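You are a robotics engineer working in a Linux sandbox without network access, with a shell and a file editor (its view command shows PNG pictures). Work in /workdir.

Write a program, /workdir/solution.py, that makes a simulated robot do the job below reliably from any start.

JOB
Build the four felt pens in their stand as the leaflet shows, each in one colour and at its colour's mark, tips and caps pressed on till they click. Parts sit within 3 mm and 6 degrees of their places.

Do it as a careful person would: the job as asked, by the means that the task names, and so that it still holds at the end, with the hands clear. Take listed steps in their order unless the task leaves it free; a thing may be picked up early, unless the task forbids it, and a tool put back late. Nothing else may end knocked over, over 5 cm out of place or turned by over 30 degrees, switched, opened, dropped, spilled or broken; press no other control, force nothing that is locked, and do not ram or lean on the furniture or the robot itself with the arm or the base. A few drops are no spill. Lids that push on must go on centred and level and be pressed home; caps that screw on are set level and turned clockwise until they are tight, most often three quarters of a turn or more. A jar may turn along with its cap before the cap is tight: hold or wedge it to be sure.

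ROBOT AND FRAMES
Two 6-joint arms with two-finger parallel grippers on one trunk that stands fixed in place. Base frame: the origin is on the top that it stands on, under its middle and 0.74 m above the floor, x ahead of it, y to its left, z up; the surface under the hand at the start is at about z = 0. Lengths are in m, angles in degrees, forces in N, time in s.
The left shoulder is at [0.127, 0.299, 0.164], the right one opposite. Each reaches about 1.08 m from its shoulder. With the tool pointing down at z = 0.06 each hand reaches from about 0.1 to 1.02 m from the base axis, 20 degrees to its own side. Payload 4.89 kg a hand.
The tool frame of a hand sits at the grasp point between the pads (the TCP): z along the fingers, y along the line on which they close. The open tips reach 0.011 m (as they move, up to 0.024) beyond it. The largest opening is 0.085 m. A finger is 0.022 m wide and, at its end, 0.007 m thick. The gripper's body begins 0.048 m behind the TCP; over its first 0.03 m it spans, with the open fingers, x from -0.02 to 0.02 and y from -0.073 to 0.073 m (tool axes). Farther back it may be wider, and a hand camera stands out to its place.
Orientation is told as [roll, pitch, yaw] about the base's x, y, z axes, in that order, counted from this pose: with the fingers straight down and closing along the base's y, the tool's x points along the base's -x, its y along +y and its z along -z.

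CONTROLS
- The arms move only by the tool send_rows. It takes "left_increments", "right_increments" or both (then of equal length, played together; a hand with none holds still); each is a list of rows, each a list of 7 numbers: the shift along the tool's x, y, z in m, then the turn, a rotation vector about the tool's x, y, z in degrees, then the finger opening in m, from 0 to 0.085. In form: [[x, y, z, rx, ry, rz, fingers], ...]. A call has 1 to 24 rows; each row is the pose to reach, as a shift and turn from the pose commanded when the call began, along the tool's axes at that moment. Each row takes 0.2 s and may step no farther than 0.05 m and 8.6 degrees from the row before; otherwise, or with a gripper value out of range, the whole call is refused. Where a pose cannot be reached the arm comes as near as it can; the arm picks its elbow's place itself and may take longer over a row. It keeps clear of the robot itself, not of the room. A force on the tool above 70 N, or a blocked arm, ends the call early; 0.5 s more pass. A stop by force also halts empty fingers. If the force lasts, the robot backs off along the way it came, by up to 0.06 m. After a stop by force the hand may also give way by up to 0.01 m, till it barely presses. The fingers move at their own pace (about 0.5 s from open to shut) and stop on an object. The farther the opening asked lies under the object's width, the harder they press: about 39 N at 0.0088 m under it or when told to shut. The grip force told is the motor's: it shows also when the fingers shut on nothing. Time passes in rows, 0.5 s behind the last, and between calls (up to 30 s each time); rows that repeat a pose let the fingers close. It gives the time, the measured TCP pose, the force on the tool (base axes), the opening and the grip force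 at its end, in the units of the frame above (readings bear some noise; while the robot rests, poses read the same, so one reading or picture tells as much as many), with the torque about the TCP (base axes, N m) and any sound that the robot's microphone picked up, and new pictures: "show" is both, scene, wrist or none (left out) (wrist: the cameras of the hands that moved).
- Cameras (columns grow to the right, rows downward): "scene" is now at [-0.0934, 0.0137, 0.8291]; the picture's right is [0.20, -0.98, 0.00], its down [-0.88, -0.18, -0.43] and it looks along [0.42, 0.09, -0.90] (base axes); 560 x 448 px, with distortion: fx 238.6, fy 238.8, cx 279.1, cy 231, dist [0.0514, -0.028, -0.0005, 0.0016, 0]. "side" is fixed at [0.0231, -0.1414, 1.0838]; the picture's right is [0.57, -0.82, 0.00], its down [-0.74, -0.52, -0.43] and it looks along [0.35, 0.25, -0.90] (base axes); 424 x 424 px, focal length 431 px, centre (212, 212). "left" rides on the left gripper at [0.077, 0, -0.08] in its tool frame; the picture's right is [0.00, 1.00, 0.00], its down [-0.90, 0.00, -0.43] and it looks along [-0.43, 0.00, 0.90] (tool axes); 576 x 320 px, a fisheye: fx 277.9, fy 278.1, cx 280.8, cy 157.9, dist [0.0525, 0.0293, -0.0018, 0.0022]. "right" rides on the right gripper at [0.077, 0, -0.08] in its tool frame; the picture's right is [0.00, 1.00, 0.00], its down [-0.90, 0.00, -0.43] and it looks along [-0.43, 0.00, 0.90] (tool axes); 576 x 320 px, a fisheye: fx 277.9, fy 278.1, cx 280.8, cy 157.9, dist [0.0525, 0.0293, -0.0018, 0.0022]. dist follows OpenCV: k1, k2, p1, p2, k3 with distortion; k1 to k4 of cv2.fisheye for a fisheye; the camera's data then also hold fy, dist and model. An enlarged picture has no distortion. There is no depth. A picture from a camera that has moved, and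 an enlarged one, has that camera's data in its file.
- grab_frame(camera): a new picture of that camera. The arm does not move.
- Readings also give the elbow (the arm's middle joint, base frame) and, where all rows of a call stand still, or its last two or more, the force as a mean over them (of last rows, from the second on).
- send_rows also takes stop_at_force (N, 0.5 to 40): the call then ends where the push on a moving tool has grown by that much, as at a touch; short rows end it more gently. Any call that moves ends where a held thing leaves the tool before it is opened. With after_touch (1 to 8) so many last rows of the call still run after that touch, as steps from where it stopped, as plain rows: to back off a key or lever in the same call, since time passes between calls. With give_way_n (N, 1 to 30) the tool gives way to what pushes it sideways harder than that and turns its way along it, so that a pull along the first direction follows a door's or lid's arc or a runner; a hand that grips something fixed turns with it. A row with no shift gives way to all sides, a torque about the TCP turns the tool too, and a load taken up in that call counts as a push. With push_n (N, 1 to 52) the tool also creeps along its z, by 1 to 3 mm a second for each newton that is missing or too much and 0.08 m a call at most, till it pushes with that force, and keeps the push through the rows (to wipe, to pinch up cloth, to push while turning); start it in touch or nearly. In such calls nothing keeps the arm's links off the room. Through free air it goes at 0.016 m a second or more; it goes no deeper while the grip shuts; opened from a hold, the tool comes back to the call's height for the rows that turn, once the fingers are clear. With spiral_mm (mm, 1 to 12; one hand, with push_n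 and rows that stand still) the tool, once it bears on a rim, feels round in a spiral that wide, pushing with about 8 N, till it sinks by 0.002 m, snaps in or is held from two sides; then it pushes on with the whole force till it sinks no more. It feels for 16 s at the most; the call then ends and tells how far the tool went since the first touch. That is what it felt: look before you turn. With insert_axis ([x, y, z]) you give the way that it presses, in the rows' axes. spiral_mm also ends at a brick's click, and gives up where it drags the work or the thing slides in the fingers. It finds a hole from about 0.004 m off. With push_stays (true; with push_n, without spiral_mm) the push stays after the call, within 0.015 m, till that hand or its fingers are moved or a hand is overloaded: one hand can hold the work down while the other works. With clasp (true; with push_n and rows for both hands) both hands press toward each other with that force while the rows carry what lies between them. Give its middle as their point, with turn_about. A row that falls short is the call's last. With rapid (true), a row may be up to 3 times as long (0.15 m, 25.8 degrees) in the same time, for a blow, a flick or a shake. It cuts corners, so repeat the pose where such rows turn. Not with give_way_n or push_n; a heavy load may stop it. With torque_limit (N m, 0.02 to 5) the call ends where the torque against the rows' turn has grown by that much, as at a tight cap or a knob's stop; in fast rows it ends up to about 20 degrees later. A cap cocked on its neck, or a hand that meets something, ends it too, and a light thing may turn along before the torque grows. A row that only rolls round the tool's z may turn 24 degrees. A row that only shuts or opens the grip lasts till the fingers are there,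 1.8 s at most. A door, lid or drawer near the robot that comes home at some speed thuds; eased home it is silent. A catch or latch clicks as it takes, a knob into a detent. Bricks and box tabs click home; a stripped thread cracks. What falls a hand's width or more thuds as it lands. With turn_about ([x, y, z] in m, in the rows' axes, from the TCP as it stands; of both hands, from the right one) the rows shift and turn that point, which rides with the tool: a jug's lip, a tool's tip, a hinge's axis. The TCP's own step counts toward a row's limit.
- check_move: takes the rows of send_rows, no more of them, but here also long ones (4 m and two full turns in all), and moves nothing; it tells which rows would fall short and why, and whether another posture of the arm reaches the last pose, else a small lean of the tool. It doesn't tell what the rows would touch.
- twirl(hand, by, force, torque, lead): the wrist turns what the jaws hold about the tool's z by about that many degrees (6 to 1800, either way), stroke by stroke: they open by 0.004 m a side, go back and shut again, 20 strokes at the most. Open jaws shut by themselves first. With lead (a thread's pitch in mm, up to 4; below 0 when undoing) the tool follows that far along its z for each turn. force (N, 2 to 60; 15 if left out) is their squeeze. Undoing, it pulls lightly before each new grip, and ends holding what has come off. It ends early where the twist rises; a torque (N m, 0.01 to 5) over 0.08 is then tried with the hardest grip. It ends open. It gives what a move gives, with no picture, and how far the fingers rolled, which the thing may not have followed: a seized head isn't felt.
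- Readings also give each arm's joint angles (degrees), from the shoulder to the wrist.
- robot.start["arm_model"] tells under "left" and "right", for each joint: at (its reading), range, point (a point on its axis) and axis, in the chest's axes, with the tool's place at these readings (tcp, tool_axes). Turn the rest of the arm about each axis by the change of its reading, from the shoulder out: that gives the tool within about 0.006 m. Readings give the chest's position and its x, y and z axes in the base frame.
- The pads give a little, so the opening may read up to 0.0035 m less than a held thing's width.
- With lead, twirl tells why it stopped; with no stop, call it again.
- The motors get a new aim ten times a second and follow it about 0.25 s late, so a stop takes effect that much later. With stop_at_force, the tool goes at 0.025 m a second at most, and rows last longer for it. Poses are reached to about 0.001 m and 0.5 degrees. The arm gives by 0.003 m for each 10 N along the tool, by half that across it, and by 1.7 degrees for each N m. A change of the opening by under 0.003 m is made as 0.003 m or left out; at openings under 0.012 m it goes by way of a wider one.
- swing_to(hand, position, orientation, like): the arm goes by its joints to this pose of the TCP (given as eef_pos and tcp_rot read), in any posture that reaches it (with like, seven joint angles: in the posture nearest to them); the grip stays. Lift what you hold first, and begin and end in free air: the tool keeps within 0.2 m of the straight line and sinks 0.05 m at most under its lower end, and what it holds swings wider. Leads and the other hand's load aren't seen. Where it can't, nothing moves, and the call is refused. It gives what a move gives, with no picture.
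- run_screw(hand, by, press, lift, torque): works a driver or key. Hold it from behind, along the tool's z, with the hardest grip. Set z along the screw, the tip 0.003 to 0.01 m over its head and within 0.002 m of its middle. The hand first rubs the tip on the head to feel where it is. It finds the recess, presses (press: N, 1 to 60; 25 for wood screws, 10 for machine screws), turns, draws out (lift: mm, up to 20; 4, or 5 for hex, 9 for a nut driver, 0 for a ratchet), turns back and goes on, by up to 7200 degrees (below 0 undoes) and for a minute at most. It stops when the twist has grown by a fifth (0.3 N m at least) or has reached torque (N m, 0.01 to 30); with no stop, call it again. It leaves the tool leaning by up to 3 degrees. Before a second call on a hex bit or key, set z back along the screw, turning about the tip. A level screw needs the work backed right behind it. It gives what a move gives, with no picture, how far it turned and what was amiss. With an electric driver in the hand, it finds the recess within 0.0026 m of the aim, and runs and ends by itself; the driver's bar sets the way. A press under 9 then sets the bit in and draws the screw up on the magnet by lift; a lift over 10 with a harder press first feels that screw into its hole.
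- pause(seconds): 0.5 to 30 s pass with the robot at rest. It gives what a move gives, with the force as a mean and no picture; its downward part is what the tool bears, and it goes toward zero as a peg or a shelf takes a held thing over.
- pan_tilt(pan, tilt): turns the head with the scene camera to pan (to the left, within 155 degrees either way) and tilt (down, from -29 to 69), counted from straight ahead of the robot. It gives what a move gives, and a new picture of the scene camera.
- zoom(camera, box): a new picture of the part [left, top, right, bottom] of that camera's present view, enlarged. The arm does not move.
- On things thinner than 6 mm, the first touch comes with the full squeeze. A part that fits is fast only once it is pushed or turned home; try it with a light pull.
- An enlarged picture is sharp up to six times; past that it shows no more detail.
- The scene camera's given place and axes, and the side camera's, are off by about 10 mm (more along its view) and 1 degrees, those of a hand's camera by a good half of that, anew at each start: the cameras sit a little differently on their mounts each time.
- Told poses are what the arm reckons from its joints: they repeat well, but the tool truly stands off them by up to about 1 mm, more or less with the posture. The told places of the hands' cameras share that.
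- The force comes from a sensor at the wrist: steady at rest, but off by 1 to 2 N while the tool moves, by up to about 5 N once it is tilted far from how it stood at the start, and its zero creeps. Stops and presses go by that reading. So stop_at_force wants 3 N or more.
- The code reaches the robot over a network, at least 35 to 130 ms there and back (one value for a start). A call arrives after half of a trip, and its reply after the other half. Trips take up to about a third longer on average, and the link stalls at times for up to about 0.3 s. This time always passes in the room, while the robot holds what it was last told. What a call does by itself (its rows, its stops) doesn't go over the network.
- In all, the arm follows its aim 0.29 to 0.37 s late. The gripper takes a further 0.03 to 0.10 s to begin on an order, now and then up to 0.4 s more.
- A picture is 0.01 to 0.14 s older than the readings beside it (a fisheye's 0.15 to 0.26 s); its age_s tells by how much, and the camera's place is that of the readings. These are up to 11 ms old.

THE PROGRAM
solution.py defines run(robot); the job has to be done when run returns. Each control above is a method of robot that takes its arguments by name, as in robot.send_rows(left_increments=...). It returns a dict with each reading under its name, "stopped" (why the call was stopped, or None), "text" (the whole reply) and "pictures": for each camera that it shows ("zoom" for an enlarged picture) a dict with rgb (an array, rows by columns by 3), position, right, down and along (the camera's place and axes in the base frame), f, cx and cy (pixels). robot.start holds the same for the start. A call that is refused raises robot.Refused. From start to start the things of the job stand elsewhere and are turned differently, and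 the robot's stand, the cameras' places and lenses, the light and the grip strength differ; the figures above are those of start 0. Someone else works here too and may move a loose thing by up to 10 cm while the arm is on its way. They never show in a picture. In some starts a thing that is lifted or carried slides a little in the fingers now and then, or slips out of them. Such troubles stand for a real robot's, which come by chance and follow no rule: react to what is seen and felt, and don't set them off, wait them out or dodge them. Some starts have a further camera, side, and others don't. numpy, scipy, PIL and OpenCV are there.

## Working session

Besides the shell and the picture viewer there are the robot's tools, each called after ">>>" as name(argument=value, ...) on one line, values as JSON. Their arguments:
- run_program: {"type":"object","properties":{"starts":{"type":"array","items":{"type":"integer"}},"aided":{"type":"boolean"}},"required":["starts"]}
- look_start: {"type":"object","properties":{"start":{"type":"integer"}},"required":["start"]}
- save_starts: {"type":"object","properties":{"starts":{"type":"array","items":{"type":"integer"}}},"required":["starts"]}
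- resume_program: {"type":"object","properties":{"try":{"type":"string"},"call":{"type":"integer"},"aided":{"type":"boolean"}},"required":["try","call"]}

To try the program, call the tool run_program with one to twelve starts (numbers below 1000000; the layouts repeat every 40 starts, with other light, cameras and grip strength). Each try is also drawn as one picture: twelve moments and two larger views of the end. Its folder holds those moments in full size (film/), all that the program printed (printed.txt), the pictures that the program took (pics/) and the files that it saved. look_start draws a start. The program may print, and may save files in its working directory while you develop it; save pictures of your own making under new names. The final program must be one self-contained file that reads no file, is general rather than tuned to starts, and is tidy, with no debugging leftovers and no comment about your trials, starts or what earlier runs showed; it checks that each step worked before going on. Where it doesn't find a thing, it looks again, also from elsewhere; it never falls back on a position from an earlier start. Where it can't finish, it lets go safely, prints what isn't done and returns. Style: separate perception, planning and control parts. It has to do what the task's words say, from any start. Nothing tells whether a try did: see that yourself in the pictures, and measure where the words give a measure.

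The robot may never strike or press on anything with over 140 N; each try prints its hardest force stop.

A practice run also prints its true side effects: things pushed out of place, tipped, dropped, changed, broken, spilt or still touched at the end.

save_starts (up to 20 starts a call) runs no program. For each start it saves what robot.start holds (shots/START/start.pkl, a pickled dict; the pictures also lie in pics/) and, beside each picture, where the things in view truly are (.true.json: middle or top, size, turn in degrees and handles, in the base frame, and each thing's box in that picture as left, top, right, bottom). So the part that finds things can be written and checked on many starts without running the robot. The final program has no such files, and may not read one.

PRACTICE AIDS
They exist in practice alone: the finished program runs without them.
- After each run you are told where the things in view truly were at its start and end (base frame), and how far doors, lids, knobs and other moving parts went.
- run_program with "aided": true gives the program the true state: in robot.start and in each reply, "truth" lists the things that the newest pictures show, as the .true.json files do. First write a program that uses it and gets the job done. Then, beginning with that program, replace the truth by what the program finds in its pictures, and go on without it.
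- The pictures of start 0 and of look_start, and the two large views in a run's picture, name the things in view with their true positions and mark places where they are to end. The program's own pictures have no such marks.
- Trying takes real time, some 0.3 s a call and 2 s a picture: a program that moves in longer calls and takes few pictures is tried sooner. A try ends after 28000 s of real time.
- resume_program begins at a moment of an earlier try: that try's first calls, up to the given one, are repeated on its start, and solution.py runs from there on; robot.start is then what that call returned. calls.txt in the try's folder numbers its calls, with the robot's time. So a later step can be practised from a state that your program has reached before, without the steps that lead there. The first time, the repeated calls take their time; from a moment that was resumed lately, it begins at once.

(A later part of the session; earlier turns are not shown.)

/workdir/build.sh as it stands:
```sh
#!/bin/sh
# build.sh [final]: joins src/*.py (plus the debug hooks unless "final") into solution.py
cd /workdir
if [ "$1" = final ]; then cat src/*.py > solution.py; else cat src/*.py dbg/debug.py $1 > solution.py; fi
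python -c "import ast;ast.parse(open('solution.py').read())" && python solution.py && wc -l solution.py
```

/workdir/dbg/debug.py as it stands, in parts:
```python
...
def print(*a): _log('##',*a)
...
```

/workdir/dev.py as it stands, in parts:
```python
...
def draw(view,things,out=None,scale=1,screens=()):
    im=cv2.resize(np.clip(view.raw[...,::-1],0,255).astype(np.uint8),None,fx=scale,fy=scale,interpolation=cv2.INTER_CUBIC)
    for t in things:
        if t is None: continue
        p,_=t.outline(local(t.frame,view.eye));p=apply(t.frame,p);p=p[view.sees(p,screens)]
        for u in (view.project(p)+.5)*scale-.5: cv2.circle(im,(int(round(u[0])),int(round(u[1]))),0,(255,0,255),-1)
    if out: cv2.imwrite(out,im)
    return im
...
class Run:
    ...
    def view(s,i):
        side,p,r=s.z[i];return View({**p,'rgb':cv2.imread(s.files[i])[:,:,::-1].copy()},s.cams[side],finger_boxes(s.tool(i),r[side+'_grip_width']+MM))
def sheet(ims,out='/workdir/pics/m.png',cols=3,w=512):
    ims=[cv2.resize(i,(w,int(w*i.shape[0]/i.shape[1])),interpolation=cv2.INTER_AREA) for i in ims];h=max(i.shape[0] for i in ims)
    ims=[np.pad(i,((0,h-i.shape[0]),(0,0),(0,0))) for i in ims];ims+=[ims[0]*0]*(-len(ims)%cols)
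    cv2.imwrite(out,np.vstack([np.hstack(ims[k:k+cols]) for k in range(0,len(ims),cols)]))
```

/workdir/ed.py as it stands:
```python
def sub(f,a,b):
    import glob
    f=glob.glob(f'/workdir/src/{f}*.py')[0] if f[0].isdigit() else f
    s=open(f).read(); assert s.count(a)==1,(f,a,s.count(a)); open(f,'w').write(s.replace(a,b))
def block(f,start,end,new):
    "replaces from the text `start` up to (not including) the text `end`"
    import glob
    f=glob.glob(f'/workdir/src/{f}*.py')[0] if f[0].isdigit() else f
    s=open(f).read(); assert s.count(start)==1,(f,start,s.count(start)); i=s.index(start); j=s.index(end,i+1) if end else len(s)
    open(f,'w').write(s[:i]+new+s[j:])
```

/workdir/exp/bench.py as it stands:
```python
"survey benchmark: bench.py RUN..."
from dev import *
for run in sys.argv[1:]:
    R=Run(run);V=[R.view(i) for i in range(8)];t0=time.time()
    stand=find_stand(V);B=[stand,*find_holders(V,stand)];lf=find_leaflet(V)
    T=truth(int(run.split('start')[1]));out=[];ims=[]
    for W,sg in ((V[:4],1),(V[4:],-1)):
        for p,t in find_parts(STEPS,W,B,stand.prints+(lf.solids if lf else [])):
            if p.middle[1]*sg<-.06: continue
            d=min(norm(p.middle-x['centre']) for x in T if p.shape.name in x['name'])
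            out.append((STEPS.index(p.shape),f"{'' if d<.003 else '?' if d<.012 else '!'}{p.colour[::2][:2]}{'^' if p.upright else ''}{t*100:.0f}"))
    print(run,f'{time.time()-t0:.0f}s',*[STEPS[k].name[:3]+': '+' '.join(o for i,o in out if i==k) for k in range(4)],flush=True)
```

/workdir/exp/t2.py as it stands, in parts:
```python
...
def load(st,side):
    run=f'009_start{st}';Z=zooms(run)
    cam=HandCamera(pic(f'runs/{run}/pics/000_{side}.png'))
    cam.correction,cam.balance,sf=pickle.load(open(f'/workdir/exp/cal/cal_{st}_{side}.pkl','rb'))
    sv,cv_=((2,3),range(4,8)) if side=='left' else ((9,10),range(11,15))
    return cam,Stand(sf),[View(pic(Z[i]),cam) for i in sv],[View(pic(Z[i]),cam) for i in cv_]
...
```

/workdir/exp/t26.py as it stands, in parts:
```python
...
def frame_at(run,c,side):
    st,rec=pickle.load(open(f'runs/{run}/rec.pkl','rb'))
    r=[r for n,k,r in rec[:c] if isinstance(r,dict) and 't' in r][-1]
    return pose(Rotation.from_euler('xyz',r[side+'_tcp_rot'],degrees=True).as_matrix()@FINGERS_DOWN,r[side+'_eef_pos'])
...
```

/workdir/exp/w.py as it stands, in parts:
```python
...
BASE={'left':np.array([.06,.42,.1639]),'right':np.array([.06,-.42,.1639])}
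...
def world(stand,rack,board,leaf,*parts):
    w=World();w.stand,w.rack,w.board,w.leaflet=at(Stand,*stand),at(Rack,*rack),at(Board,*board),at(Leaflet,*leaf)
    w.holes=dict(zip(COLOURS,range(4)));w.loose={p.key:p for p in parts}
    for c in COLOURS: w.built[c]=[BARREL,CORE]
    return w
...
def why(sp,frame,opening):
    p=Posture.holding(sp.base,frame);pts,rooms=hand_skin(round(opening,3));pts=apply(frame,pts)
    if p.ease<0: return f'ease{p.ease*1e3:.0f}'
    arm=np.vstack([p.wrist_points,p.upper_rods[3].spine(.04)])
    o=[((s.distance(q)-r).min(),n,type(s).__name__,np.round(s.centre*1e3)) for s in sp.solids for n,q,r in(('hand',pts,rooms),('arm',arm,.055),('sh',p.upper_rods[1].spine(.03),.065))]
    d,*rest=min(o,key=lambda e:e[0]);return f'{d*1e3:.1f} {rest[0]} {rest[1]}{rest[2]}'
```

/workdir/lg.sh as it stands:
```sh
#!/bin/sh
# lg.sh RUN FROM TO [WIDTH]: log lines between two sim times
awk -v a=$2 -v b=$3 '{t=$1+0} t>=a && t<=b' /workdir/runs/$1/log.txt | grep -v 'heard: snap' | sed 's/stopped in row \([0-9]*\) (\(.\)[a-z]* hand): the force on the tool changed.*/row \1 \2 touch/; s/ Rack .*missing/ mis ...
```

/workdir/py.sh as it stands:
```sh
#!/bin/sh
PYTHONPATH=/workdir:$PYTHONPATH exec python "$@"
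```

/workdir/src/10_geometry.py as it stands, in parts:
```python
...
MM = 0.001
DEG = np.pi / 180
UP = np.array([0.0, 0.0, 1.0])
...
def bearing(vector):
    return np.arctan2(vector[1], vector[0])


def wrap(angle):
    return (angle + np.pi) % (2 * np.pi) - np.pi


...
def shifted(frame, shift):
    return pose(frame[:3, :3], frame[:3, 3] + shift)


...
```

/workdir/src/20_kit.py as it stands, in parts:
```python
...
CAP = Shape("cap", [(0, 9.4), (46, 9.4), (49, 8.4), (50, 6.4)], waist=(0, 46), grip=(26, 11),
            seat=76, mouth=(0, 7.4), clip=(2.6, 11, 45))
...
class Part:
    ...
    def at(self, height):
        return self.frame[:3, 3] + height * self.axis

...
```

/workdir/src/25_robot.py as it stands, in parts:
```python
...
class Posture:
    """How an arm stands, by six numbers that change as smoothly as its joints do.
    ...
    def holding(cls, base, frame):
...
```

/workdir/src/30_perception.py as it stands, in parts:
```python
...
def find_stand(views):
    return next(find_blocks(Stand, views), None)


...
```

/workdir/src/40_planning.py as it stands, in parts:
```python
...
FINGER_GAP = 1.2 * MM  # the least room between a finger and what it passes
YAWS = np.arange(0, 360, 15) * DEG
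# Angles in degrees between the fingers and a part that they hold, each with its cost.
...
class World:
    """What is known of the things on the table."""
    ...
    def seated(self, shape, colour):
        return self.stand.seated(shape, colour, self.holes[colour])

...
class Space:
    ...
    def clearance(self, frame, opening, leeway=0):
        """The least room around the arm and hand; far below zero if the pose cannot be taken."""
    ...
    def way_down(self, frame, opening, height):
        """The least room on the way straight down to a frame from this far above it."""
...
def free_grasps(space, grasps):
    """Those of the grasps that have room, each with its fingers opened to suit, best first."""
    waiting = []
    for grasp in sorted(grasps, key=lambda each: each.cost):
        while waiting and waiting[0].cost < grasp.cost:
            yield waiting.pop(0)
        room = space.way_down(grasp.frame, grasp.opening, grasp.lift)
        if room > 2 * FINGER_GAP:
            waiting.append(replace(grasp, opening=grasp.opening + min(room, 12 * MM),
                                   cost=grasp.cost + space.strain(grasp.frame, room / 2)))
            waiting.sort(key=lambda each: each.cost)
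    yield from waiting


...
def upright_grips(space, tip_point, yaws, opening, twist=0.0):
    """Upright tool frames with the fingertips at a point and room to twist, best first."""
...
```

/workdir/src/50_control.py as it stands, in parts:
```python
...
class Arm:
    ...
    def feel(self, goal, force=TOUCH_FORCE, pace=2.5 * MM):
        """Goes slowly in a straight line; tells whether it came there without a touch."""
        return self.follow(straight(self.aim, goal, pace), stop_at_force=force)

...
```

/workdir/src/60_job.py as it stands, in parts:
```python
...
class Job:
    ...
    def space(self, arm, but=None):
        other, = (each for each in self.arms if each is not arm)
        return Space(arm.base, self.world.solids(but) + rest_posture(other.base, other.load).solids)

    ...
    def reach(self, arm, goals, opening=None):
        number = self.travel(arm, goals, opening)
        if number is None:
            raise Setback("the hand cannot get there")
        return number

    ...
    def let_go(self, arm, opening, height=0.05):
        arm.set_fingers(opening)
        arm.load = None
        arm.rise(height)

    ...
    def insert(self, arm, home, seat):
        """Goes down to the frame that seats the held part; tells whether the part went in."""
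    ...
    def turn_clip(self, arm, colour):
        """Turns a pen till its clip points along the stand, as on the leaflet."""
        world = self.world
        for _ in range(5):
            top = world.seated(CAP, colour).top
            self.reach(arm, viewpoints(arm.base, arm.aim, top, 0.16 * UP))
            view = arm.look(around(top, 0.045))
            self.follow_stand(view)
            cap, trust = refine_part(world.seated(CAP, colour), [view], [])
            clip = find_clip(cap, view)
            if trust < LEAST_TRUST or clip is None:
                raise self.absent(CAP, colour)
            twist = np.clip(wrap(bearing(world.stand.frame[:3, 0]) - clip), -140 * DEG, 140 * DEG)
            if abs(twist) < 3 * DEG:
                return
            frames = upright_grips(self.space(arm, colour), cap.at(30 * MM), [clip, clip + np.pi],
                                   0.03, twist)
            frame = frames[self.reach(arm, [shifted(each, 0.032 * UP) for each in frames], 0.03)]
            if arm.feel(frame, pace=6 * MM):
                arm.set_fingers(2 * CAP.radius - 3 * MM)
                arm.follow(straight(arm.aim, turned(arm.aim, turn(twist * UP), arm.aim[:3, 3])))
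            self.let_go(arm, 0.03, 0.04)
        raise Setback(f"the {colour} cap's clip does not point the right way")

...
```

```bash
cd /workdir && cat > exp/t35.py <<'EOF'
import glob,pickle,re,sys
for f in sorted(g for a in sys.argv[1:] for g in glob.glob(f'runs/{a}*/log.txt')):
    rec=None
    for l in open(f):
        if 'pick True' in l and ' cap ' in l:
            w=float(re.findall(r'\[(.*?)\]',l)[0]);side=l.split()[5];c=int(l.split()[1][1:])
            if w<19: continue
            rec=rec or pickle.load(open(f.replace('log.txt','rec.pkl'),'rb'))[1]
            W=[]
            for n,k,r in rec[c-3:c+14]:
                if isinstance(r,dict) and side+'_grip_width' in r and n=='send_rows':
                    if W and k.get(side+'_increments',[[0]])[-1][-1]>0.001: break
                    W.append(f"{r[side+'_grip_width']*1e3:.1f}/{r[side+'_grasp_force']:.0f}")
            print(f[5:-8],'up' if '-1.00]' in l else 'ly',*W[:7])
EOF
python exp/t35.py 021 022
```

```text
021_start0 ly 27.2/0 21.8/39 21.8/38 21.8/39 21.8/39 21.8/38 21.8/39
021_start0 ly 26.5/0 21.1/39 21.1/39 21.1/39 21.1/39 21.1/39 21.1/38
021_start0 ly 59.2/0 50.0/39 50.0/39 50.0/39 50.0/39 50.0/39
021_start0 ly 27.5/0 21.1/39 21.1/39 21.1/38 21.1/39 21.1/39 21.1/39
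021_start1 ly 26.9/0 21.6/38 21.6/38 21.6/38 21.6/37 21.6/38 21.6/38
021_start1 ly 27.1/0 21.6/38 21.6/38 21.6/38 21.6/38 21.6/38
021_start1 ly 36.1/0 21.2/38 21.2/37 21.2/38 21.2/38 21.2/38 21.2/38
021_start1 ly 26.9/0 21.2/38 21.2/38 21.2/38 21.2/38 21.2/38
021_start1 ly 36.1/0 21.2/38 21.2/38 21.2/38 21.2/38 21.2/38 21.2/38
021_start1 ly 26.5/0 21.6/38 21.6/38 21.6/38 21.6/38 21.6/38 21.6/38
021_start10 ly 55.9/0 49.9/36 49.9/36 49.9/35 49.9/36 49.9/37
021_start10 ly 32.4/0 20.9/36 20.9/36 20.9/36 20.9/36 20.9/36 20.9/36
021_start11 ly 31.8/0 21.7/30 21.7/29 21.7/30 21.7/30 21.7/30
021_start11 ly 27.6/0 21.3/30 21.3/30 21.3/30 21.3/30 21.3/30 21.3/30
021_start11 ly 26.9/0 21.3/30 21.3/29 21.3/30 21.3/30 21.3/30 21.3/30
021_start14 ly 26.4/0 21.2/39 21.2/38 21.2/38 21.2/39 21.2/38 21.2/39
021_start14 ly 56.4/0 50.0/39 50.0/39 50.0/39 50.0/39 50.0/39
021_start16 up 36.4/0 21.2/31 21.2/32 21.2/32 21.2/32 21.2/32 21.2/32
021_start16 ly 58.4/0 49.6/31 49.6/32 49.6/31 49.6/32 49.6/32
021_start3 ly 27.4/0 21.7/36 21.3/36 21.3/36 21.3/36 21.3/36 21.3/36
021_start3 ly 55.1/0 50.2/36 50.2/35 50.2/35 50.2/36 50.2/36
021_start4 ly 27.1/0 21.1/31 21.1/30 21.1/31 21.1/30 21.1/31 21.1/31
021_start5 ly 27.9/0 21.1/34 21.1/34 21.1/34 21.1/34 21.1/33 21.1/34
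021_start5 ly 27.9/0 21.1/33 21.1/34 21.1/33 0.0/26 0.0/26
021_start5 ly 28.8/0 21.1/34 21.1/34 21.1/34 21.1/34 21.1/34 21.1/34
021_start7 ly 27.4/0 21.3/39 21.3/38 21.3/39 21.3/39 21.3/39
022_start10 ly 49.9/17 49.9/35 49.9/35 49.9/35 49.9/35 49.9/35
022_start12 ly 21.2/25 21.2/41 21.2/41 21.2/41 21.2/41 21.2/41 21.2/41
022_start12 up 20.3/22 20.3/42 20.3/42 0.0/31 0.0/31
022_start13 ly 50.0/18 50.0/38 50.0/38 50.0/38 50.0/38 50.0/38
022_start13 ly 19.7/17 19.7/38 19.7/39 19.7/39 19.7/39 19.7/39 19.7/39
022_start13 ly 21.1/23 21.1/38 21.1/37 21.1/37 21.1/38 21.1/38 21.1/38
022_start14 ly 21.6/22 21.6/38 21.6/38 21.2/38 21.2/38 21.2/38 21.2/38
022_start14 ly 21.2/23 21.2/38 21.2/38 21.2/38 21.2/38 21.2/38 21.2/38
022_start14 ly 21.2/22 21.2/38 21.2/38 21.2/38 21.2/38 21.2/38 21.2/38
022_start15 ly 49.7/18 49.7/31 49.7/31 50.0/31 50.0/31 50.0/32
022_start15 up 21.2/17 21.2/31 21.2/31 21.2/31 21.2/30 21.2/31 21.2/31
022_start15 ly 21.2/17 21.2/31 21.2/31 21.2/30 21.2/31 21.2/31 21.2/30
022_start16 up 21.2/17 21.2/31 21.2/31 21.2/32 21.2/30 21.2/31 21.2/31
022_start16 ly 21.2/18 21.2/31 21.2/32 21.2/31 21.2/31 21.2/31 21.2/31
022_start17 ly 50.0/20 50.0/40 50.0/41 50.0/41 0.0/30 0.0/30
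022_start18 ly 49.7/18 49.7/32 49.7/32 49.7/32 49.9/31 49.9/32
022_start18 ly 21.1/18 21.1/32 21.1/32 21.1/31 21.1/32 21.1/32 21.1/32
022_start18 ly 21.1/18 21.1/32 21.1/32 21.1/32 21.1/32 21.1/32 21.1/32
022_start6 ly 21.1/20 21.1/36 21.1/37 21.1/36 21.1/37 21.1/37
022_start6 ly 21.1/22 21.1/37 21.1/37 21.1/37 21.1/37 21.1/38 21.1/37
022_start6 ly 21.1/22 21.1/38 21.1/37 21.1/37 21.1/37 21.1/36 21.1/37
022_start6 ly 21.7/22 21.7/37 21.7/37 21.7/37 21.7/37 21.7/37 21.7/37
022_start6 up 20.5/20 20.5/38 20.5/38 20.5/38 20.5/38 20.5/38 20.5/38
022_start7 ly 21.7/23 21.7/38 21.7/38 21.7/38 21.7/38 21.3/38
022_start9 ly 21.1/25 21.1/42 21.1/42 21.1/42 21.1/42 21.1/42 21.1/42
022_start9 ly 21.1/26 21.1/42 21.1/42 21.1/42 21.1/42 21.1/42
```

```bash
cd /workdir && cat > /tmp/e3.py <<'EOF'
from ed import *
sub('40','''        room = space.way_down(grasp.frame, grasp.opening, grasp.lift)
        if room > 2 * FINGER_GAP:
''','''        room = space.way_down(shifted(grasp.frame, 2 * FINGER_GAP * UP), grasp.opening, grasp.lift)
        if room > 2 * FINGER_GAP and space.clearance(grasp.frame, grasp.opening) > 0:
''')
block('60','''            twist = np.clip(wrap(bearing(world.stand''','''            if arm.feel(frame, pace=6 * MM):''','''            error = wrap(bearing(world.stand.frame[:3, 0]) - clip)
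            if abs(error) < 3 * DEG:
                return
            grips = twisting_grips(self.space(arm, colour), cap, clip, error)
            goals = [shifted(frame, 0.032 * UP) for frame, _ in grips]
            frame, twist = grips[self.reach(arm, goals, TWISTING_OPENING)]
''')
sub('60','self.let_go(arm, 0.03, 0.04)','self.let_go(arm, TWISTING_OPENING, 0.04)')
sub('60','''        for _ in range(5):
            top = world.seated(CAP''','''        for _ in range(7):
            top = world.seated(CAP''')
sub('40','YAWS = np.arange(0, 360, 15) * DEG','TWISTING_OPENING = 30 * MM\nYAWS = np.arange(0, 360, 15) * DEG')
open('/workdir/src/40_planning.py','a').write('''def twisting_grips(space, cap, clip, angle):
    """Grips of an upright cap beside its clip, each with the share of a turn that it can make."""
    twists = np.clip(angle, -150 * DEG, 150 * DEG) / np.array([1, 2, 4])
    return [(frame, twist) for twist in twists for frame in upright_grips(
        space, cap.at(30 * MM), [clip, clip + np.pi], TWISTING_OPENING, twist)]


''')
EOF
./py.sh /tmp/e3.py; tail -22 src/40_planning.py | head -16; ./build.sh; ls dbg; for f in dbg/*.py; do [ $f = dbg/debug.py ] || (echo == $f; cat $f); done
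```

```text
def upright_grips(space, tip_point, yaws, opening, twist=0.0):
    """Upright tool frames with the fingertips at a point and room to twist, best first."""
    found = []
    for yaw in yaws:
        frame = pose(turn(yaw * UP) @ FINGERS_DOWN, tip_point + fingertip(0) * UP)
        roll = Posture.holding(space.base, frame).roll
        room = min(space.way_down(turned(frame, turn(angle * UP), tip_point), opening, 0.04)
                   for angle in np.linspace(0, twist, int(abs(twist) / 0.5) + 2))
        if room > 3 * MM and abs(roll - twist) < 170 * DEG:
            found.append((space.strain(frame, room) + 0.1 * abs(roll - twist / 2), frame))
    return [frame for _, frame in sorted(found, key=lambda entry: entry[0])]


def twisting_grips(space, cap, clip, angle):
2347 solution.py
debug.py
```

```bash
cd /workdir && export OMP_NUM_THREADS=1; (./py.sh exp/bench.py 022_start6 022_start9 022_start13 022_start15 > /tmp/b1 &  ./py.sh exp/mock.py 0 8 > /tmp/b2; wait); cat /tmp/b1 /tmp/b2
```

```text
022_start6 33s bar: bu^90 rd^82 ge^81 ba^77 ink: ba^89 ge^88 bu^83 rd^80 tip: rd89 ba80 ge71 !ba57 cap: !bu91 rd85 ge80 ba^78
022_start9 37s bar: bu^81 rd^75 ba^71 ge^70 ink: bu^84 rd^84 ba^83 ge^81 tip: ba88 bu86 rd83 ge82 cap: rd86 !bu90 rd89 ge^86 ba77
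022_start13 39s bar: ge^72 rd^67 bu^67 ba^63 ink: ge^88 bu^87 rd^85 ba^83 tip: rd88 ba87 ge85 bu^78 cap: rd86 ge86 !bu84 ba80
022_start15 30s bar: bu^86 ge^80 rd^77 ba^74 ink: ba^86 rd^85 ge^84 bu^76 tip: ge89 ba81 rd76 bu^76 cap: !bu96 rd96 ge^84 ba84
0 7s R RlayR R R L R R R
1 6s R R R L R R R L
2 8s R RlayR RlayL R R R L R
3 12s L L R L RlayL RelayR R R
4 12s RlayR rollrollRlayR R R R R R R
5 13s L R R rollLlayR L R RlayR R
6 7s R L R R R R L L
7 8s R R R RlayR R R R R
```

```bash
cd /workdir; ./build.sh
```

```text
2347 solution.py
```

>>> run_program(starts=[8,2,19,20,21,22,23,24,25,26,27,28])

```text
start 8: the simulator could not run this start; take another

start 2: the simulator could not run this start; take another

start 19: the simulator could not run this start; take another

start 20: the simulator could not run this start; take another

start 21: the simulator could not run this start; take another

start 22: the simulator could not run this start; take another

start 23: the program ran to its end; ended at 1797 s after 1008 calls; force stops 0; side effects: none; picture: runs/023_start23/film.png
truly, at the start (base frame, m): pen stand middle [0.303, 0.108, 0.015], turned 7.0 degrees; felt pen barrel middle [0.334, 0.318, 0.048], turned -105.0 degrees; ink core middle [0.287, 0.389, 0.039], turned -105.0 degrees; felt pen barrel middle [0.363, 0.426, 0.048], turned -105.0 degrees; ink core middle [0.257, 0.281, 0.039], turned -105.0 degrees; felt pen barrel middle [0.319, 0.264, 0.048], turned -105.0 degrees; ink core middle [0.302, 0.443, 0.039], turned -105.0 degrees; felt pen barrel middle [0.349, 0.372, 0.048], turned -105.0 degrees; ink core middle [0.272, 0.335, 0.039], turned -105.0 degrees; felt pen tip middle [0.23, -0.239, 0.007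], turned -127.0 degrees; felt pen cap middle [0.395, -0.171, 0.008], turned 177.0 degrees; felt pen tip middle [0.235, -0.192, 0.007], turned -49.0 degrees; felt pen cap middle [0.32, -0.022, 0.008], turned 105.0 degrees; felt pen tip middle [0.234, -0.151, 0.007], turned -56.0 degrees; felt pen cap middle [0.334, -0.17, 0.025], turned -60.0 degrees; felt pen tip middle [0.215, -0.101, 0.007], turned -13.0 degrees
truly, at the end (base frame, m): pen stand middle [0.303, 0.108, 0.015], turned 7.0 degrees; felt pen barrel middle [0.224, 0.107, 0.048], turned -33.0 degrees; ink core middle [0.224, 0.107, 0.047], turned 27.0 degrees; felt pen barrel middle [0.276, 0.113, 0.048], turned -46.0 degrees; ink core middle [0.276, 0.114, 0.047], turned -48.0 degrees; felt pen barrel middle [0.327, 0.12, 0.048], turned -30.0 degrees; ink core middle [0.327, 0.12, 0.047], turned -27.0 degrees; felt pen barrel middle [0.379, 0.126, 0.048], turned -48.0 degrees; ink core middle [0.379, 0.126, 0.047], turned 97.0 degrees; felt pen tip middle [0.225, 0.107, 0.103], turned -107.0 degrees; felt pen cap middle [0.226, 0.107, 0.105], turned 7.0 degrees; felt pen tip middle [0.276, 0.113, 0.103], turned -47.0 degrees; felt pen cap middle [0.277, 0.113, 0.105], turned 7.0 degrees; felt pen tip middle [0.327, 0.119, 0.103], turned -134.0 degrees; felt pen cap middle [0.329, 0.12, 0.105], turned 8.0 degrees; felt pen tip middle [0.379, 0.126, 0.103], turned -105.0 degrees
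1797s c1008 z113 All four pens are built. (0 setbacks, cpu 160)

start 24: the program ran to its end; ended at 2214 s after 1199 calls; force stops 0; side effects: none; picture: runs/023_start24/film.png
truly, at the start (base frame, m): pen stand middle [0.268, -0.01, 0.015], turned -131.0 degrees; felt pen barrel middle [0.341, 0.222, 0.048], turned -78.0 degrees; ink core middle [0.267, 0.264, 0.039], turned -78.0 degrees; felt pen barrel middle [0.318, 0.332, 0.048], turned -78.0 degrees; ink core middle [0.29, 0.154, 0.039], turned -78.0 degrees; felt pen barrel middle [0.353, 0.168, 0.048], turned -78.0 degrees; ink core middle [0.255, 0.319, 0.039], turned -78.0 degrees; felt pen barrel middle [0.329, 0.277, 0.048], turned -78.0 degrees; ink core middle [0.279, 0.209, 0.039], turned -78.0 degrees; felt pen tip middle [0.235, -0.421, 0.007], turned -90.0 degrees; felt pen cap middle [0.411, -0.267, 0.008], turned 84.0 degrees; felt pen tip middle [0.283, -0.333, 0.027], turned -90.0 degrees; felt pen cap middle [0.327, -0.173, 0.009], turned -74.0 degrees; felt pen tip middle [0.283, -0.277, 0.027], turned -90.0 degrees; felt pen cap middle [0.422, -0.325, 0.008], turned 36.0 degrees; felt pen tip middle [0.217, -0.243, 0.007], turned -173.0 degrees
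truly, at the end (base frame, m): pen stand middle [0.268, -0.01, 0.015], turned -131.0 degrees; felt pen barrel middle [0.325, 0.043, 0.048], turned 37.0 degrees; ink core middle [0.325, 0.043, 0.047], turned -31.0 degrees; felt pen barrel middle [0.291, 0.004, 0.048], turned -35.0 degrees; ink core middle [0.291, 0.004, 0.047], turned -34.0 degrees; felt pen barrel middle [0.257, -0.035, 0.048], turned -87.0 degrees; ink core middle [0.257, -0.035, 0.047], turned 150.0 degrees; felt pen barrel middle [0.222, -0.075, 0.048], turned -49.0 degrees; ink core middle [0.223, -0.074, 0.047], turned -34.0 degrees; felt pen tip middle [0.325, 0.043, 0.104], turned 105.0 degrees; felt pen cap middle [0.324, 0.042, 0.105], turned -131.0 degrees; felt pen tip middle [0.291, 0.004, 0.103], turned 15.0 degrees; felt pen cap middle [0.29, 0.003, 0.105], turned -129.0 degrees; felt pen tip middle [0.257, -0.035, 0.103], turned 15.0 degrees; felt pen cap middle [0.256, -0.036, 0.105], turned -131.0 degrees; felt pen tip middle [0.222, -0.075, 0.103], turned 135.0 degrees
159s c102 z21 the left hand's camera could not be calibrated. | 209s c141 z29 LEANT ['the left forearm leant on something, up to 42 N'] | 210s c142 z29 LEANT ['the left forearm leant on something, up to 21 N'] | 210s c142 z29 the hand was stopped on its way. | 211s c143 z29 LEANT ['the left forearm leant on something, up to 5 N'] | 2214s c1199 z146 All four pens are built. (7 setbacks, cpu 202)

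start 25: the simulator could not run this start; take another

start 26: the program ran to its end; ended at 1846 s after 1008 calls; force stops 0; side effects: none; picture: runs/023_start26/film.png
truly, at the start (base frame, m): pen stand middle [0.337, 0.125, 0.015], turned 4.0 degrees; felt pen barrel middle [0.345, 0.283, 0.048], turned -89.0 degrees; ink core middle [0.28, 0.338, 0.039], turned -89.0 degrees; felt pen barrel middle [0.343, 0.395, 0.048], turned -89.0 degrees; ink core middle [0.281, 0.226, 0.039], turned -89.0 degrees; felt pen barrel middle [0.345, 0.227, 0.048], turned -89.0 degrees; ink core middle [0.279, 0.394, 0.039], turned -89.0 degrees; felt pen barrel middle [0.344, 0.339, 0.048], turned -89.0 degrees; ink core middle [0.281, 0.282, 0.039], turned -89.0 degrees; felt pen tip middle [0.23, -0.33, 0.007], turned -52.0 degrees; felt pen cap middle [0.334, -0.162, 0.025], turned -73.0 degrees; felt pen tip middle [0.225, -0.267, 0.007], turned -21.0 degrees; felt pen cap middle [0.355, -0.102, 0.025], turned 41.0 degrees; felt pen tip middle [0.218, -0.184, 0.007], turned -147.0 degrees; felt pen cap middle [0.402, -0.299, 0.01], turned 143.0 degrees; felt pen tip middle [0.192, -0.137, 0.007], turned 14.0 degrees
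truly, at the end (base frame, m): pen stand middle [0.337, 0.125, 0.015], turned 4.0 degrees; felt pen barrel middle [0.259, 0.127, 0.048], turned -13.0 degrees; ink core middle [0.259, 0.127, 0.047], turned -61.0 degrees; felt pen barrel middle [0.311, 0.132, 0.048], turned -31.0 degrees; ink core middle [0.311, 0.131, 0.047], turned -27.0 degrees; felt pen barrel middle [0.363, 0.135, 0.048], turned -15.0 degrees; ink core middle [0.363, 0.135, 0.047], turned 114.0 degrees; felt pen barrel middle [0.415, 0.139, 0.048], turned -15.0 degrees; ink core middle [0.414, 0.139, 0.047], turned -13.0 degrees; felt pen tip middle [0.259, 0.127, 0.103], turned 15.0 degrees; felt pen cap middle [0.26, 0.127, 0.105], turned 5.0 degrees; felt pen tip middle [0.311, 0.132, 0.103], turned -89.0 degrees; felt pen cap middle [0.312, 0.132, 0.105], turned 4.0 degrees; felt pen tip middle [0.363, 0.136, 0.103], turned 76.0 degrees; felt pen cap middle [0.364, 0.136, 0.105], turned 2.0 degrees; felt pen tip middle [0.415, 0.139, 0.104], turned -89.0 degrees
787s c442 z55 the hand was stopped on its way. | 1846s c1008 z113 All four pens are built. (1 setbacks, cpu 174)

start 27: the simulator could not run this start; take another

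start 28: the program ran to its end; ended at 1602 s after 894 calls; force stops 0; side effects: none; picture: runs/023_start28/film.png
truly, at the start (base frame, m): pen stand middle [0.26, -0.042, 0.015], turned -179.0 degrees; felt pen barrel middle [0.324, 0.253, 0.048], turned -92.0 degrees; ink core middle [0.262, 0.311, 0.039], turned -92.0 degrees; felt pen barrel middle [0.328, 0.365, 0.048], turned -92.0 degrees; felt pen barrel middle [0.322, 0.197, 0.048], turned -92.0 degrees; ink core middle [0.264, 0.367, 0.039], turned -92.0 degrees; felt pen barrel middle [0.326, 0.309, 0.048], turned -92.0 degrees; ink core middle [0.26, 0.255, 0.039], turned -92.0 degrees; felt pen tip middle [0.22, -0.361, 0.007], turned -60.0 degrees; felt pen cap middle [0.33, -0.223, 0.025], turned -14.0 degrees; felt pen tip middle [0.218, -0.257, 0.007], turned 40.0 degrees; felt pen cap middle [0.428, -0.142, 0.008], turned -60.0 degrees; felt pen cap middle [0.391, -0.309, 0.019], turned 100.0 degrees; felt pen cap middle [0.39, -0.386, 0.01], turned 131.0 degrees; pen leaflet middle [0.597, 0.046, 0.133], turned -97.0 degrees; tip block middle [0.315, -0.255, 0.014], turned -90.0 degrees
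truly, at the end (base frame, m): pen stand middle [0.26, -0.042, 0.015], turned -179.0 degrees; felt pen barrel middle [0.339, -0.049, 0.048], turned -16.0 degrees; ink core middle [0.339, -0.048, 0.047], turned -103.0 degrees; felt pen barrel middle [0.286, -0.049, 0.048], turned -46.0 degrees; felt pen barrel middle [0.234, -0.05, 0.048], turned -17.0 degrees; ink core middle [0.235, -0.05, 0.047], turned 111.0 degrees; felt pen barrel middle [0.182, -0.051, 0.048], turned -62.0 degrees; ink core middle [0.182, -0.051, 0.047], turned -65.0 degrees; felt pen tip middle [0.339, -0.049, 0.103], turned -91.0 degrees; felt pen cap middle [0.337, -0.049, 0.105], turned 180.0 degrees; felt pen tip middle [0.286, -0.049, 0.103], turned 91.0 degrees; felt pen cap middle [0.285, -0.049, 0.105], turned 180.0 degrees; felt pen cap middle [0.233, -0.05, 0.105], turned -179.0 degrees; felt pen cap middle [0.181, -0.051, 0.105], turned -179.0 degrees; yellow t-shirt middle [0.232, 0.584, 0.035], its own corners (two of the hem, then the upper outer ends) [[0.206, 0.644, 0.001], [0.254, 0.593, 0.001], [0.22, 0.481, 0.002], [0.192, 0.56, 0.001]], the middle of its top edge [0.211, 0.568, 0.077], 17% lying open; barrel block middle [0.293, 0.282, 0.011], turned -92.0 degrees
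1602s c894 z96 All four pens are built. (0 setbacks, cpu 149)
```

```bash
cd /workdir; ls runs | grep 023; ./lg.sh 023_start24 0 520 200 | head -50; grep '##' runs/023_start24/log.txt | cut -c1-150 | tail -4; python exp/ins.py 023 | grep -E 'tries \[|final'; grep -B4 'stopped on' runs/023_start26/log.txt | cut -c1-150
```

```text
023_start19
023_start2
023_start20
023_start21
023_start22
023_start23
023_start24
023_start25
023_start26
023_start27
023_start28
023_start8
104s c70 z14 calib 7 [268.5 -10.4 29.8] [0.8 -4.0 -7.0] [0.19 -0.52 -0.25]
159s c102 z21 calib 7 None [0.0 0.0 0.0] [0.00 0.00 0.00]
159s c102 z21 ## Looking again, since the left hand's camera could not be calibrated.
159s c102 z21   last fits {'Stand': 0.92, 'Board': 0.94} False
209s c141 z29   stop: stopped in row 6 (left hand): the arm was blocked (forearm on something outside); the commanded pose is now th
209s c141 z29 ## LEANT ['the left forearm leant on something, up to 42 N']
210s c142 z29 ## LEANT ['the left forearm leant on something, up to 21 N']
210s c142 z29 ## Looking again, since the hand was stopped on its way.
210s c142 z29   last fits {'Stand': 0.92, 'Board': 0.94} False
211s c143 z29 ## LEANT ['the left forearm leant on something, up to 5 N']
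212s c144 z29 ## LEANT ['the left forearm leant on something, up to 5 N']
215s c145 z29 ## LEANT ['the left forearm leant on something, up to 6 N']
355s c249 z54 calib 7 [268.5 -10.4 29.8] [0.4 -3.4 -6.8] [0.31 -0.43 -0.25]
427s c281 z61 calib 7 [269.4 -10.3 29.7] [0.7 1.9 -4.6] [-0.42 -0.16 0.81]
427s c281 z61   seen gre-ink:0.87 bla-ink:0.85 red-ink:0.85 red-cap:0.84 blu-bar:0.79 red-bar:0.74 gre-bar:0.70 bla-bar:0.66 blu-ink:0.66
427s c281 z61   seen blu-cap:0.89 red-ink:0.88 bla-cap:0.88 red-cap:0.87 red-tip:0.84 gre-cap:0.82 blu-tip:0.82 gre-tip:0.82 bla-cap:0.80 bla-tip:0.71
427s c281 z61 stock Stand [269.5 -10.1 0.1] -131.0 missing []
427s c281 z61 inspect red barrel [319.0 333.8 47.8] yaw -91 pitch 88.1 moved [0.0 0.0 0.0]
463s c285 z62   confirm left red barrel [-0.1 -1.1 -1.0] 0.83 tilt 0 open [29.0]
478s c292 z62 pick True left red barrel w [16.8] [-0.6 -0.5 82.5][0.00 0.00 -1.00]
486s c297 z63   held 0.83 foot [-0.2 0.3 -1.3] tilt [0.3 0.4 0.0]
486s c297 z63   seat [292.4 4.1 3.7] stand 0.99 [-0.2 -0.1 -0.4]
493s c300 z63   stop: row 4 l touch
494s c301 z63 insert True red barrel off [0.2 0.2 17.9] F [-0.4 0.1 0.5]
509s c310 z64   stop: row 7 l touch
510s c311 z64   gap [0.0] F [-0.1 0.0 0.8] stand 0.98 [-0.0 0.0 0.0]
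512s c312 z64 DONE red barrel 0
512s c312 z64 inspect green barrel [342.9 222.4 47.4] yaw 138 pitch 89.7 moved [0.0 0.0 0.0]
518s c316 z65   confirm left green barrel [-0.5 -0.0 -0.2] 0.79 tilt 0 open [29.0]
211s c143 z29 ## LEANT ['the left forearm leant on something, up to 5 N']
212s c144 z29 ## LEANT ['the left forearm leant on something, up to 5 N']
215s c145 z29 ## LEANT ['the left forearm leant on something, up to 6 N']
2214s c1199 z146 ## All four pens are built.
barrel 16 tries [(1, 16)]
   final off [ 0.    0.35  0.6   1.2  17.9 ]
ink 16 tries [(1, 16)]
   final off [25.23 25.6  26.3  26.78 30.48]
tip 16 tries [(1, 16)]
   final off [-2.38 -1.27  0.    0.8   1.55]
cap 16 tries [(1, 15), (2, 1)]
   final off [0.95 1.2  1.45 1.73 2.38]
764s c431 z55   confirm right green tip [0.1 -0.2 -0.0] 0.98 tilt 45 open [25.4]
777s c438 z55 pick True right green tip w [13.1] [5.0 0.0 32.6][-0.71 -0.00 -0.71]
786s c441 z55   stop: stopped in row 14 (right hand): the held thing left the tool; the commanded pose is now the measured one
786s c441 z55   heard: thud
787s c442 z55 ## Looking again, since the hand was stopped on its way.
```

View /workdir/runs/023_start24/film.png

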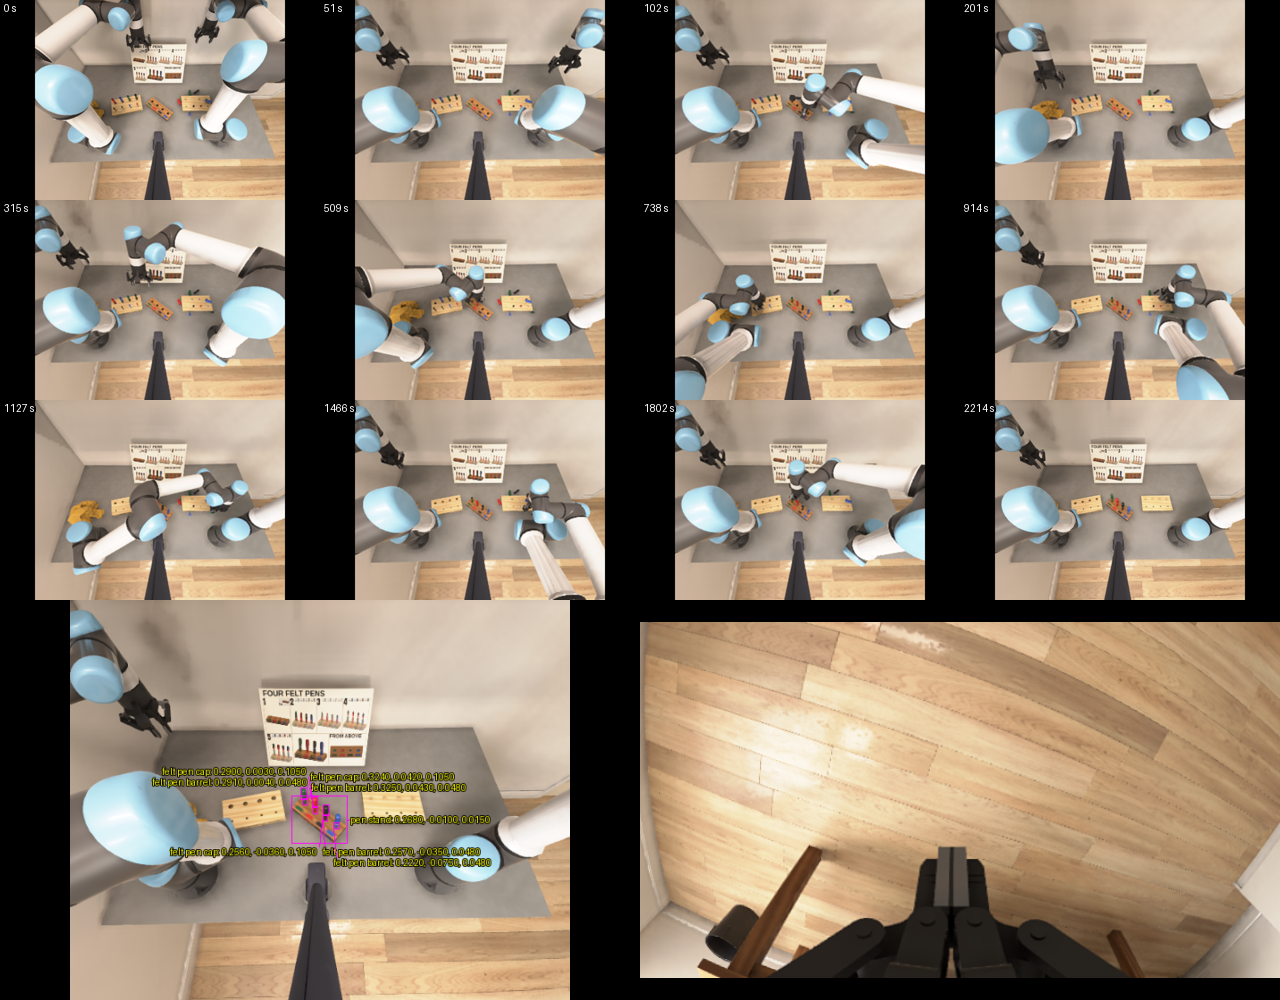

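```bash
cd /workdir && cat > exp/t36.py <<'EOF'
import sys;sys.path.insert(0,'/workdir/exp')
from t26 import *
R=Run('023_start24')
for c in range(132,147):
    n,k,r=R.rec[c]
    if n!='send_rows': continue
    f=frame_at('023_start24',c+1,'left');p=Posture.holding(BASE['left'],f)
    print(c+1,f[:3,3]*1e3,'elbow',np.array(r['left_elbow'])*1e3,'cuff',p.cuff*1e3,'az',round(p.values[0]/DEG),why(space(World(),'left'),f,.085),r['left_joint angles'])
print(R.rec[140][2]['text'][:400])
R.cams['left'].correction=np.eye(4)
V=[R.view(i) for i in range(15,22)]
SS=[find_stand([v]) for v in V]
for s in SS: print(s and (s.middle*1e3,round(bearing(s.frame[:3,0])/DEG,1)))
sheet([draw(v,[s]) for v,s in zip(V,SS)],cols=4,w=320)
EOF
./py.sh exp/t36.py; ls runs/023_start8 runs/023_start20; ls runs/023_start8/pics | wc -l
```

```text
133 [290.9 366.1 280.7] elbow [-70.9 383.  567.1] cuff [308.9 477.4 537.4] az 13 34.1 arm Box[650.   0. 822.] [-13.0, -18.6, 0.0, 112.9, 62.3, 97.1, -10.9]
137 [291.3 607.7 280.5] elbow [  1.1 347.7 579. ] cuff [263.5 634.6 524.4] az 47 46.3 arm Box[   0. 1380.  500.] [-46.6, -12.6, 0.0, 110.5, 73.7, 113.1, -41.6]
141 [306.7 616.  284.3] elbow [  2.  344.  577.9] cuff [255.4 639.3 533. ] az 48 42.4 arm Box[   0. 1380.  500.] [-48.3, -12.9, 0.0, 109.6, 76.8, 109.3, -44.5]
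145 [440.2 470.7 300.9] elbow [-54.1 351.1 568. ] cuff [288.  542.1 542.7] az 28 9.1 arm Box[650.   0. 822.] [-28.2, -18.2, 0.0, 111.9, 93.8, 89.8, -0.3]
147 [380.9 440.4 295.7] elbow [-66.2 356.1 565.1] cuff [288.4 523.  551.8] az 24 20.8 arm Box[650.   0. 822.] [-24.3, -19.4, 0.0, 111.3, 80.5, 94.9, -23.9]
t: 208.6
left_eef_pos: [0.3067, 0.616, 0.2843]
left_tcp_rot: [-1.0, 27.4, 0.1]
left_force: [-0.2, -0.1, 0.3]
left_torque: [-0.01, -0.06, -0.03]
left_grip_width: 0.0853
left_grasp_force: 0.1
left_joint angles: [-48.3, -12.9, 0.0, 109.6, 76.8, 109.3, -44.5]
left_elbow: [0.002, 0.344, 0.5779]
right_eef_pos: [-0.346, -0.709, 0.2988]
right_tcp_rot: [0.2, 0.1, -160.2]
right_force: [0.1, -0.9, -0.2]
righ
None
None
(array([264.5, -11.1,  26.3]), np.float64(-130.2))
None
None
(array([267.4,  -7. ,  24.5]), np.float64(-130.1))
(array([269.3,  -6.8,  24.3]), np.float64(-130.1))
runs/023_start20:
pics
printed.txt
solution.py

runs/023_start8:
pics
printed.txt
solution.py
52
```

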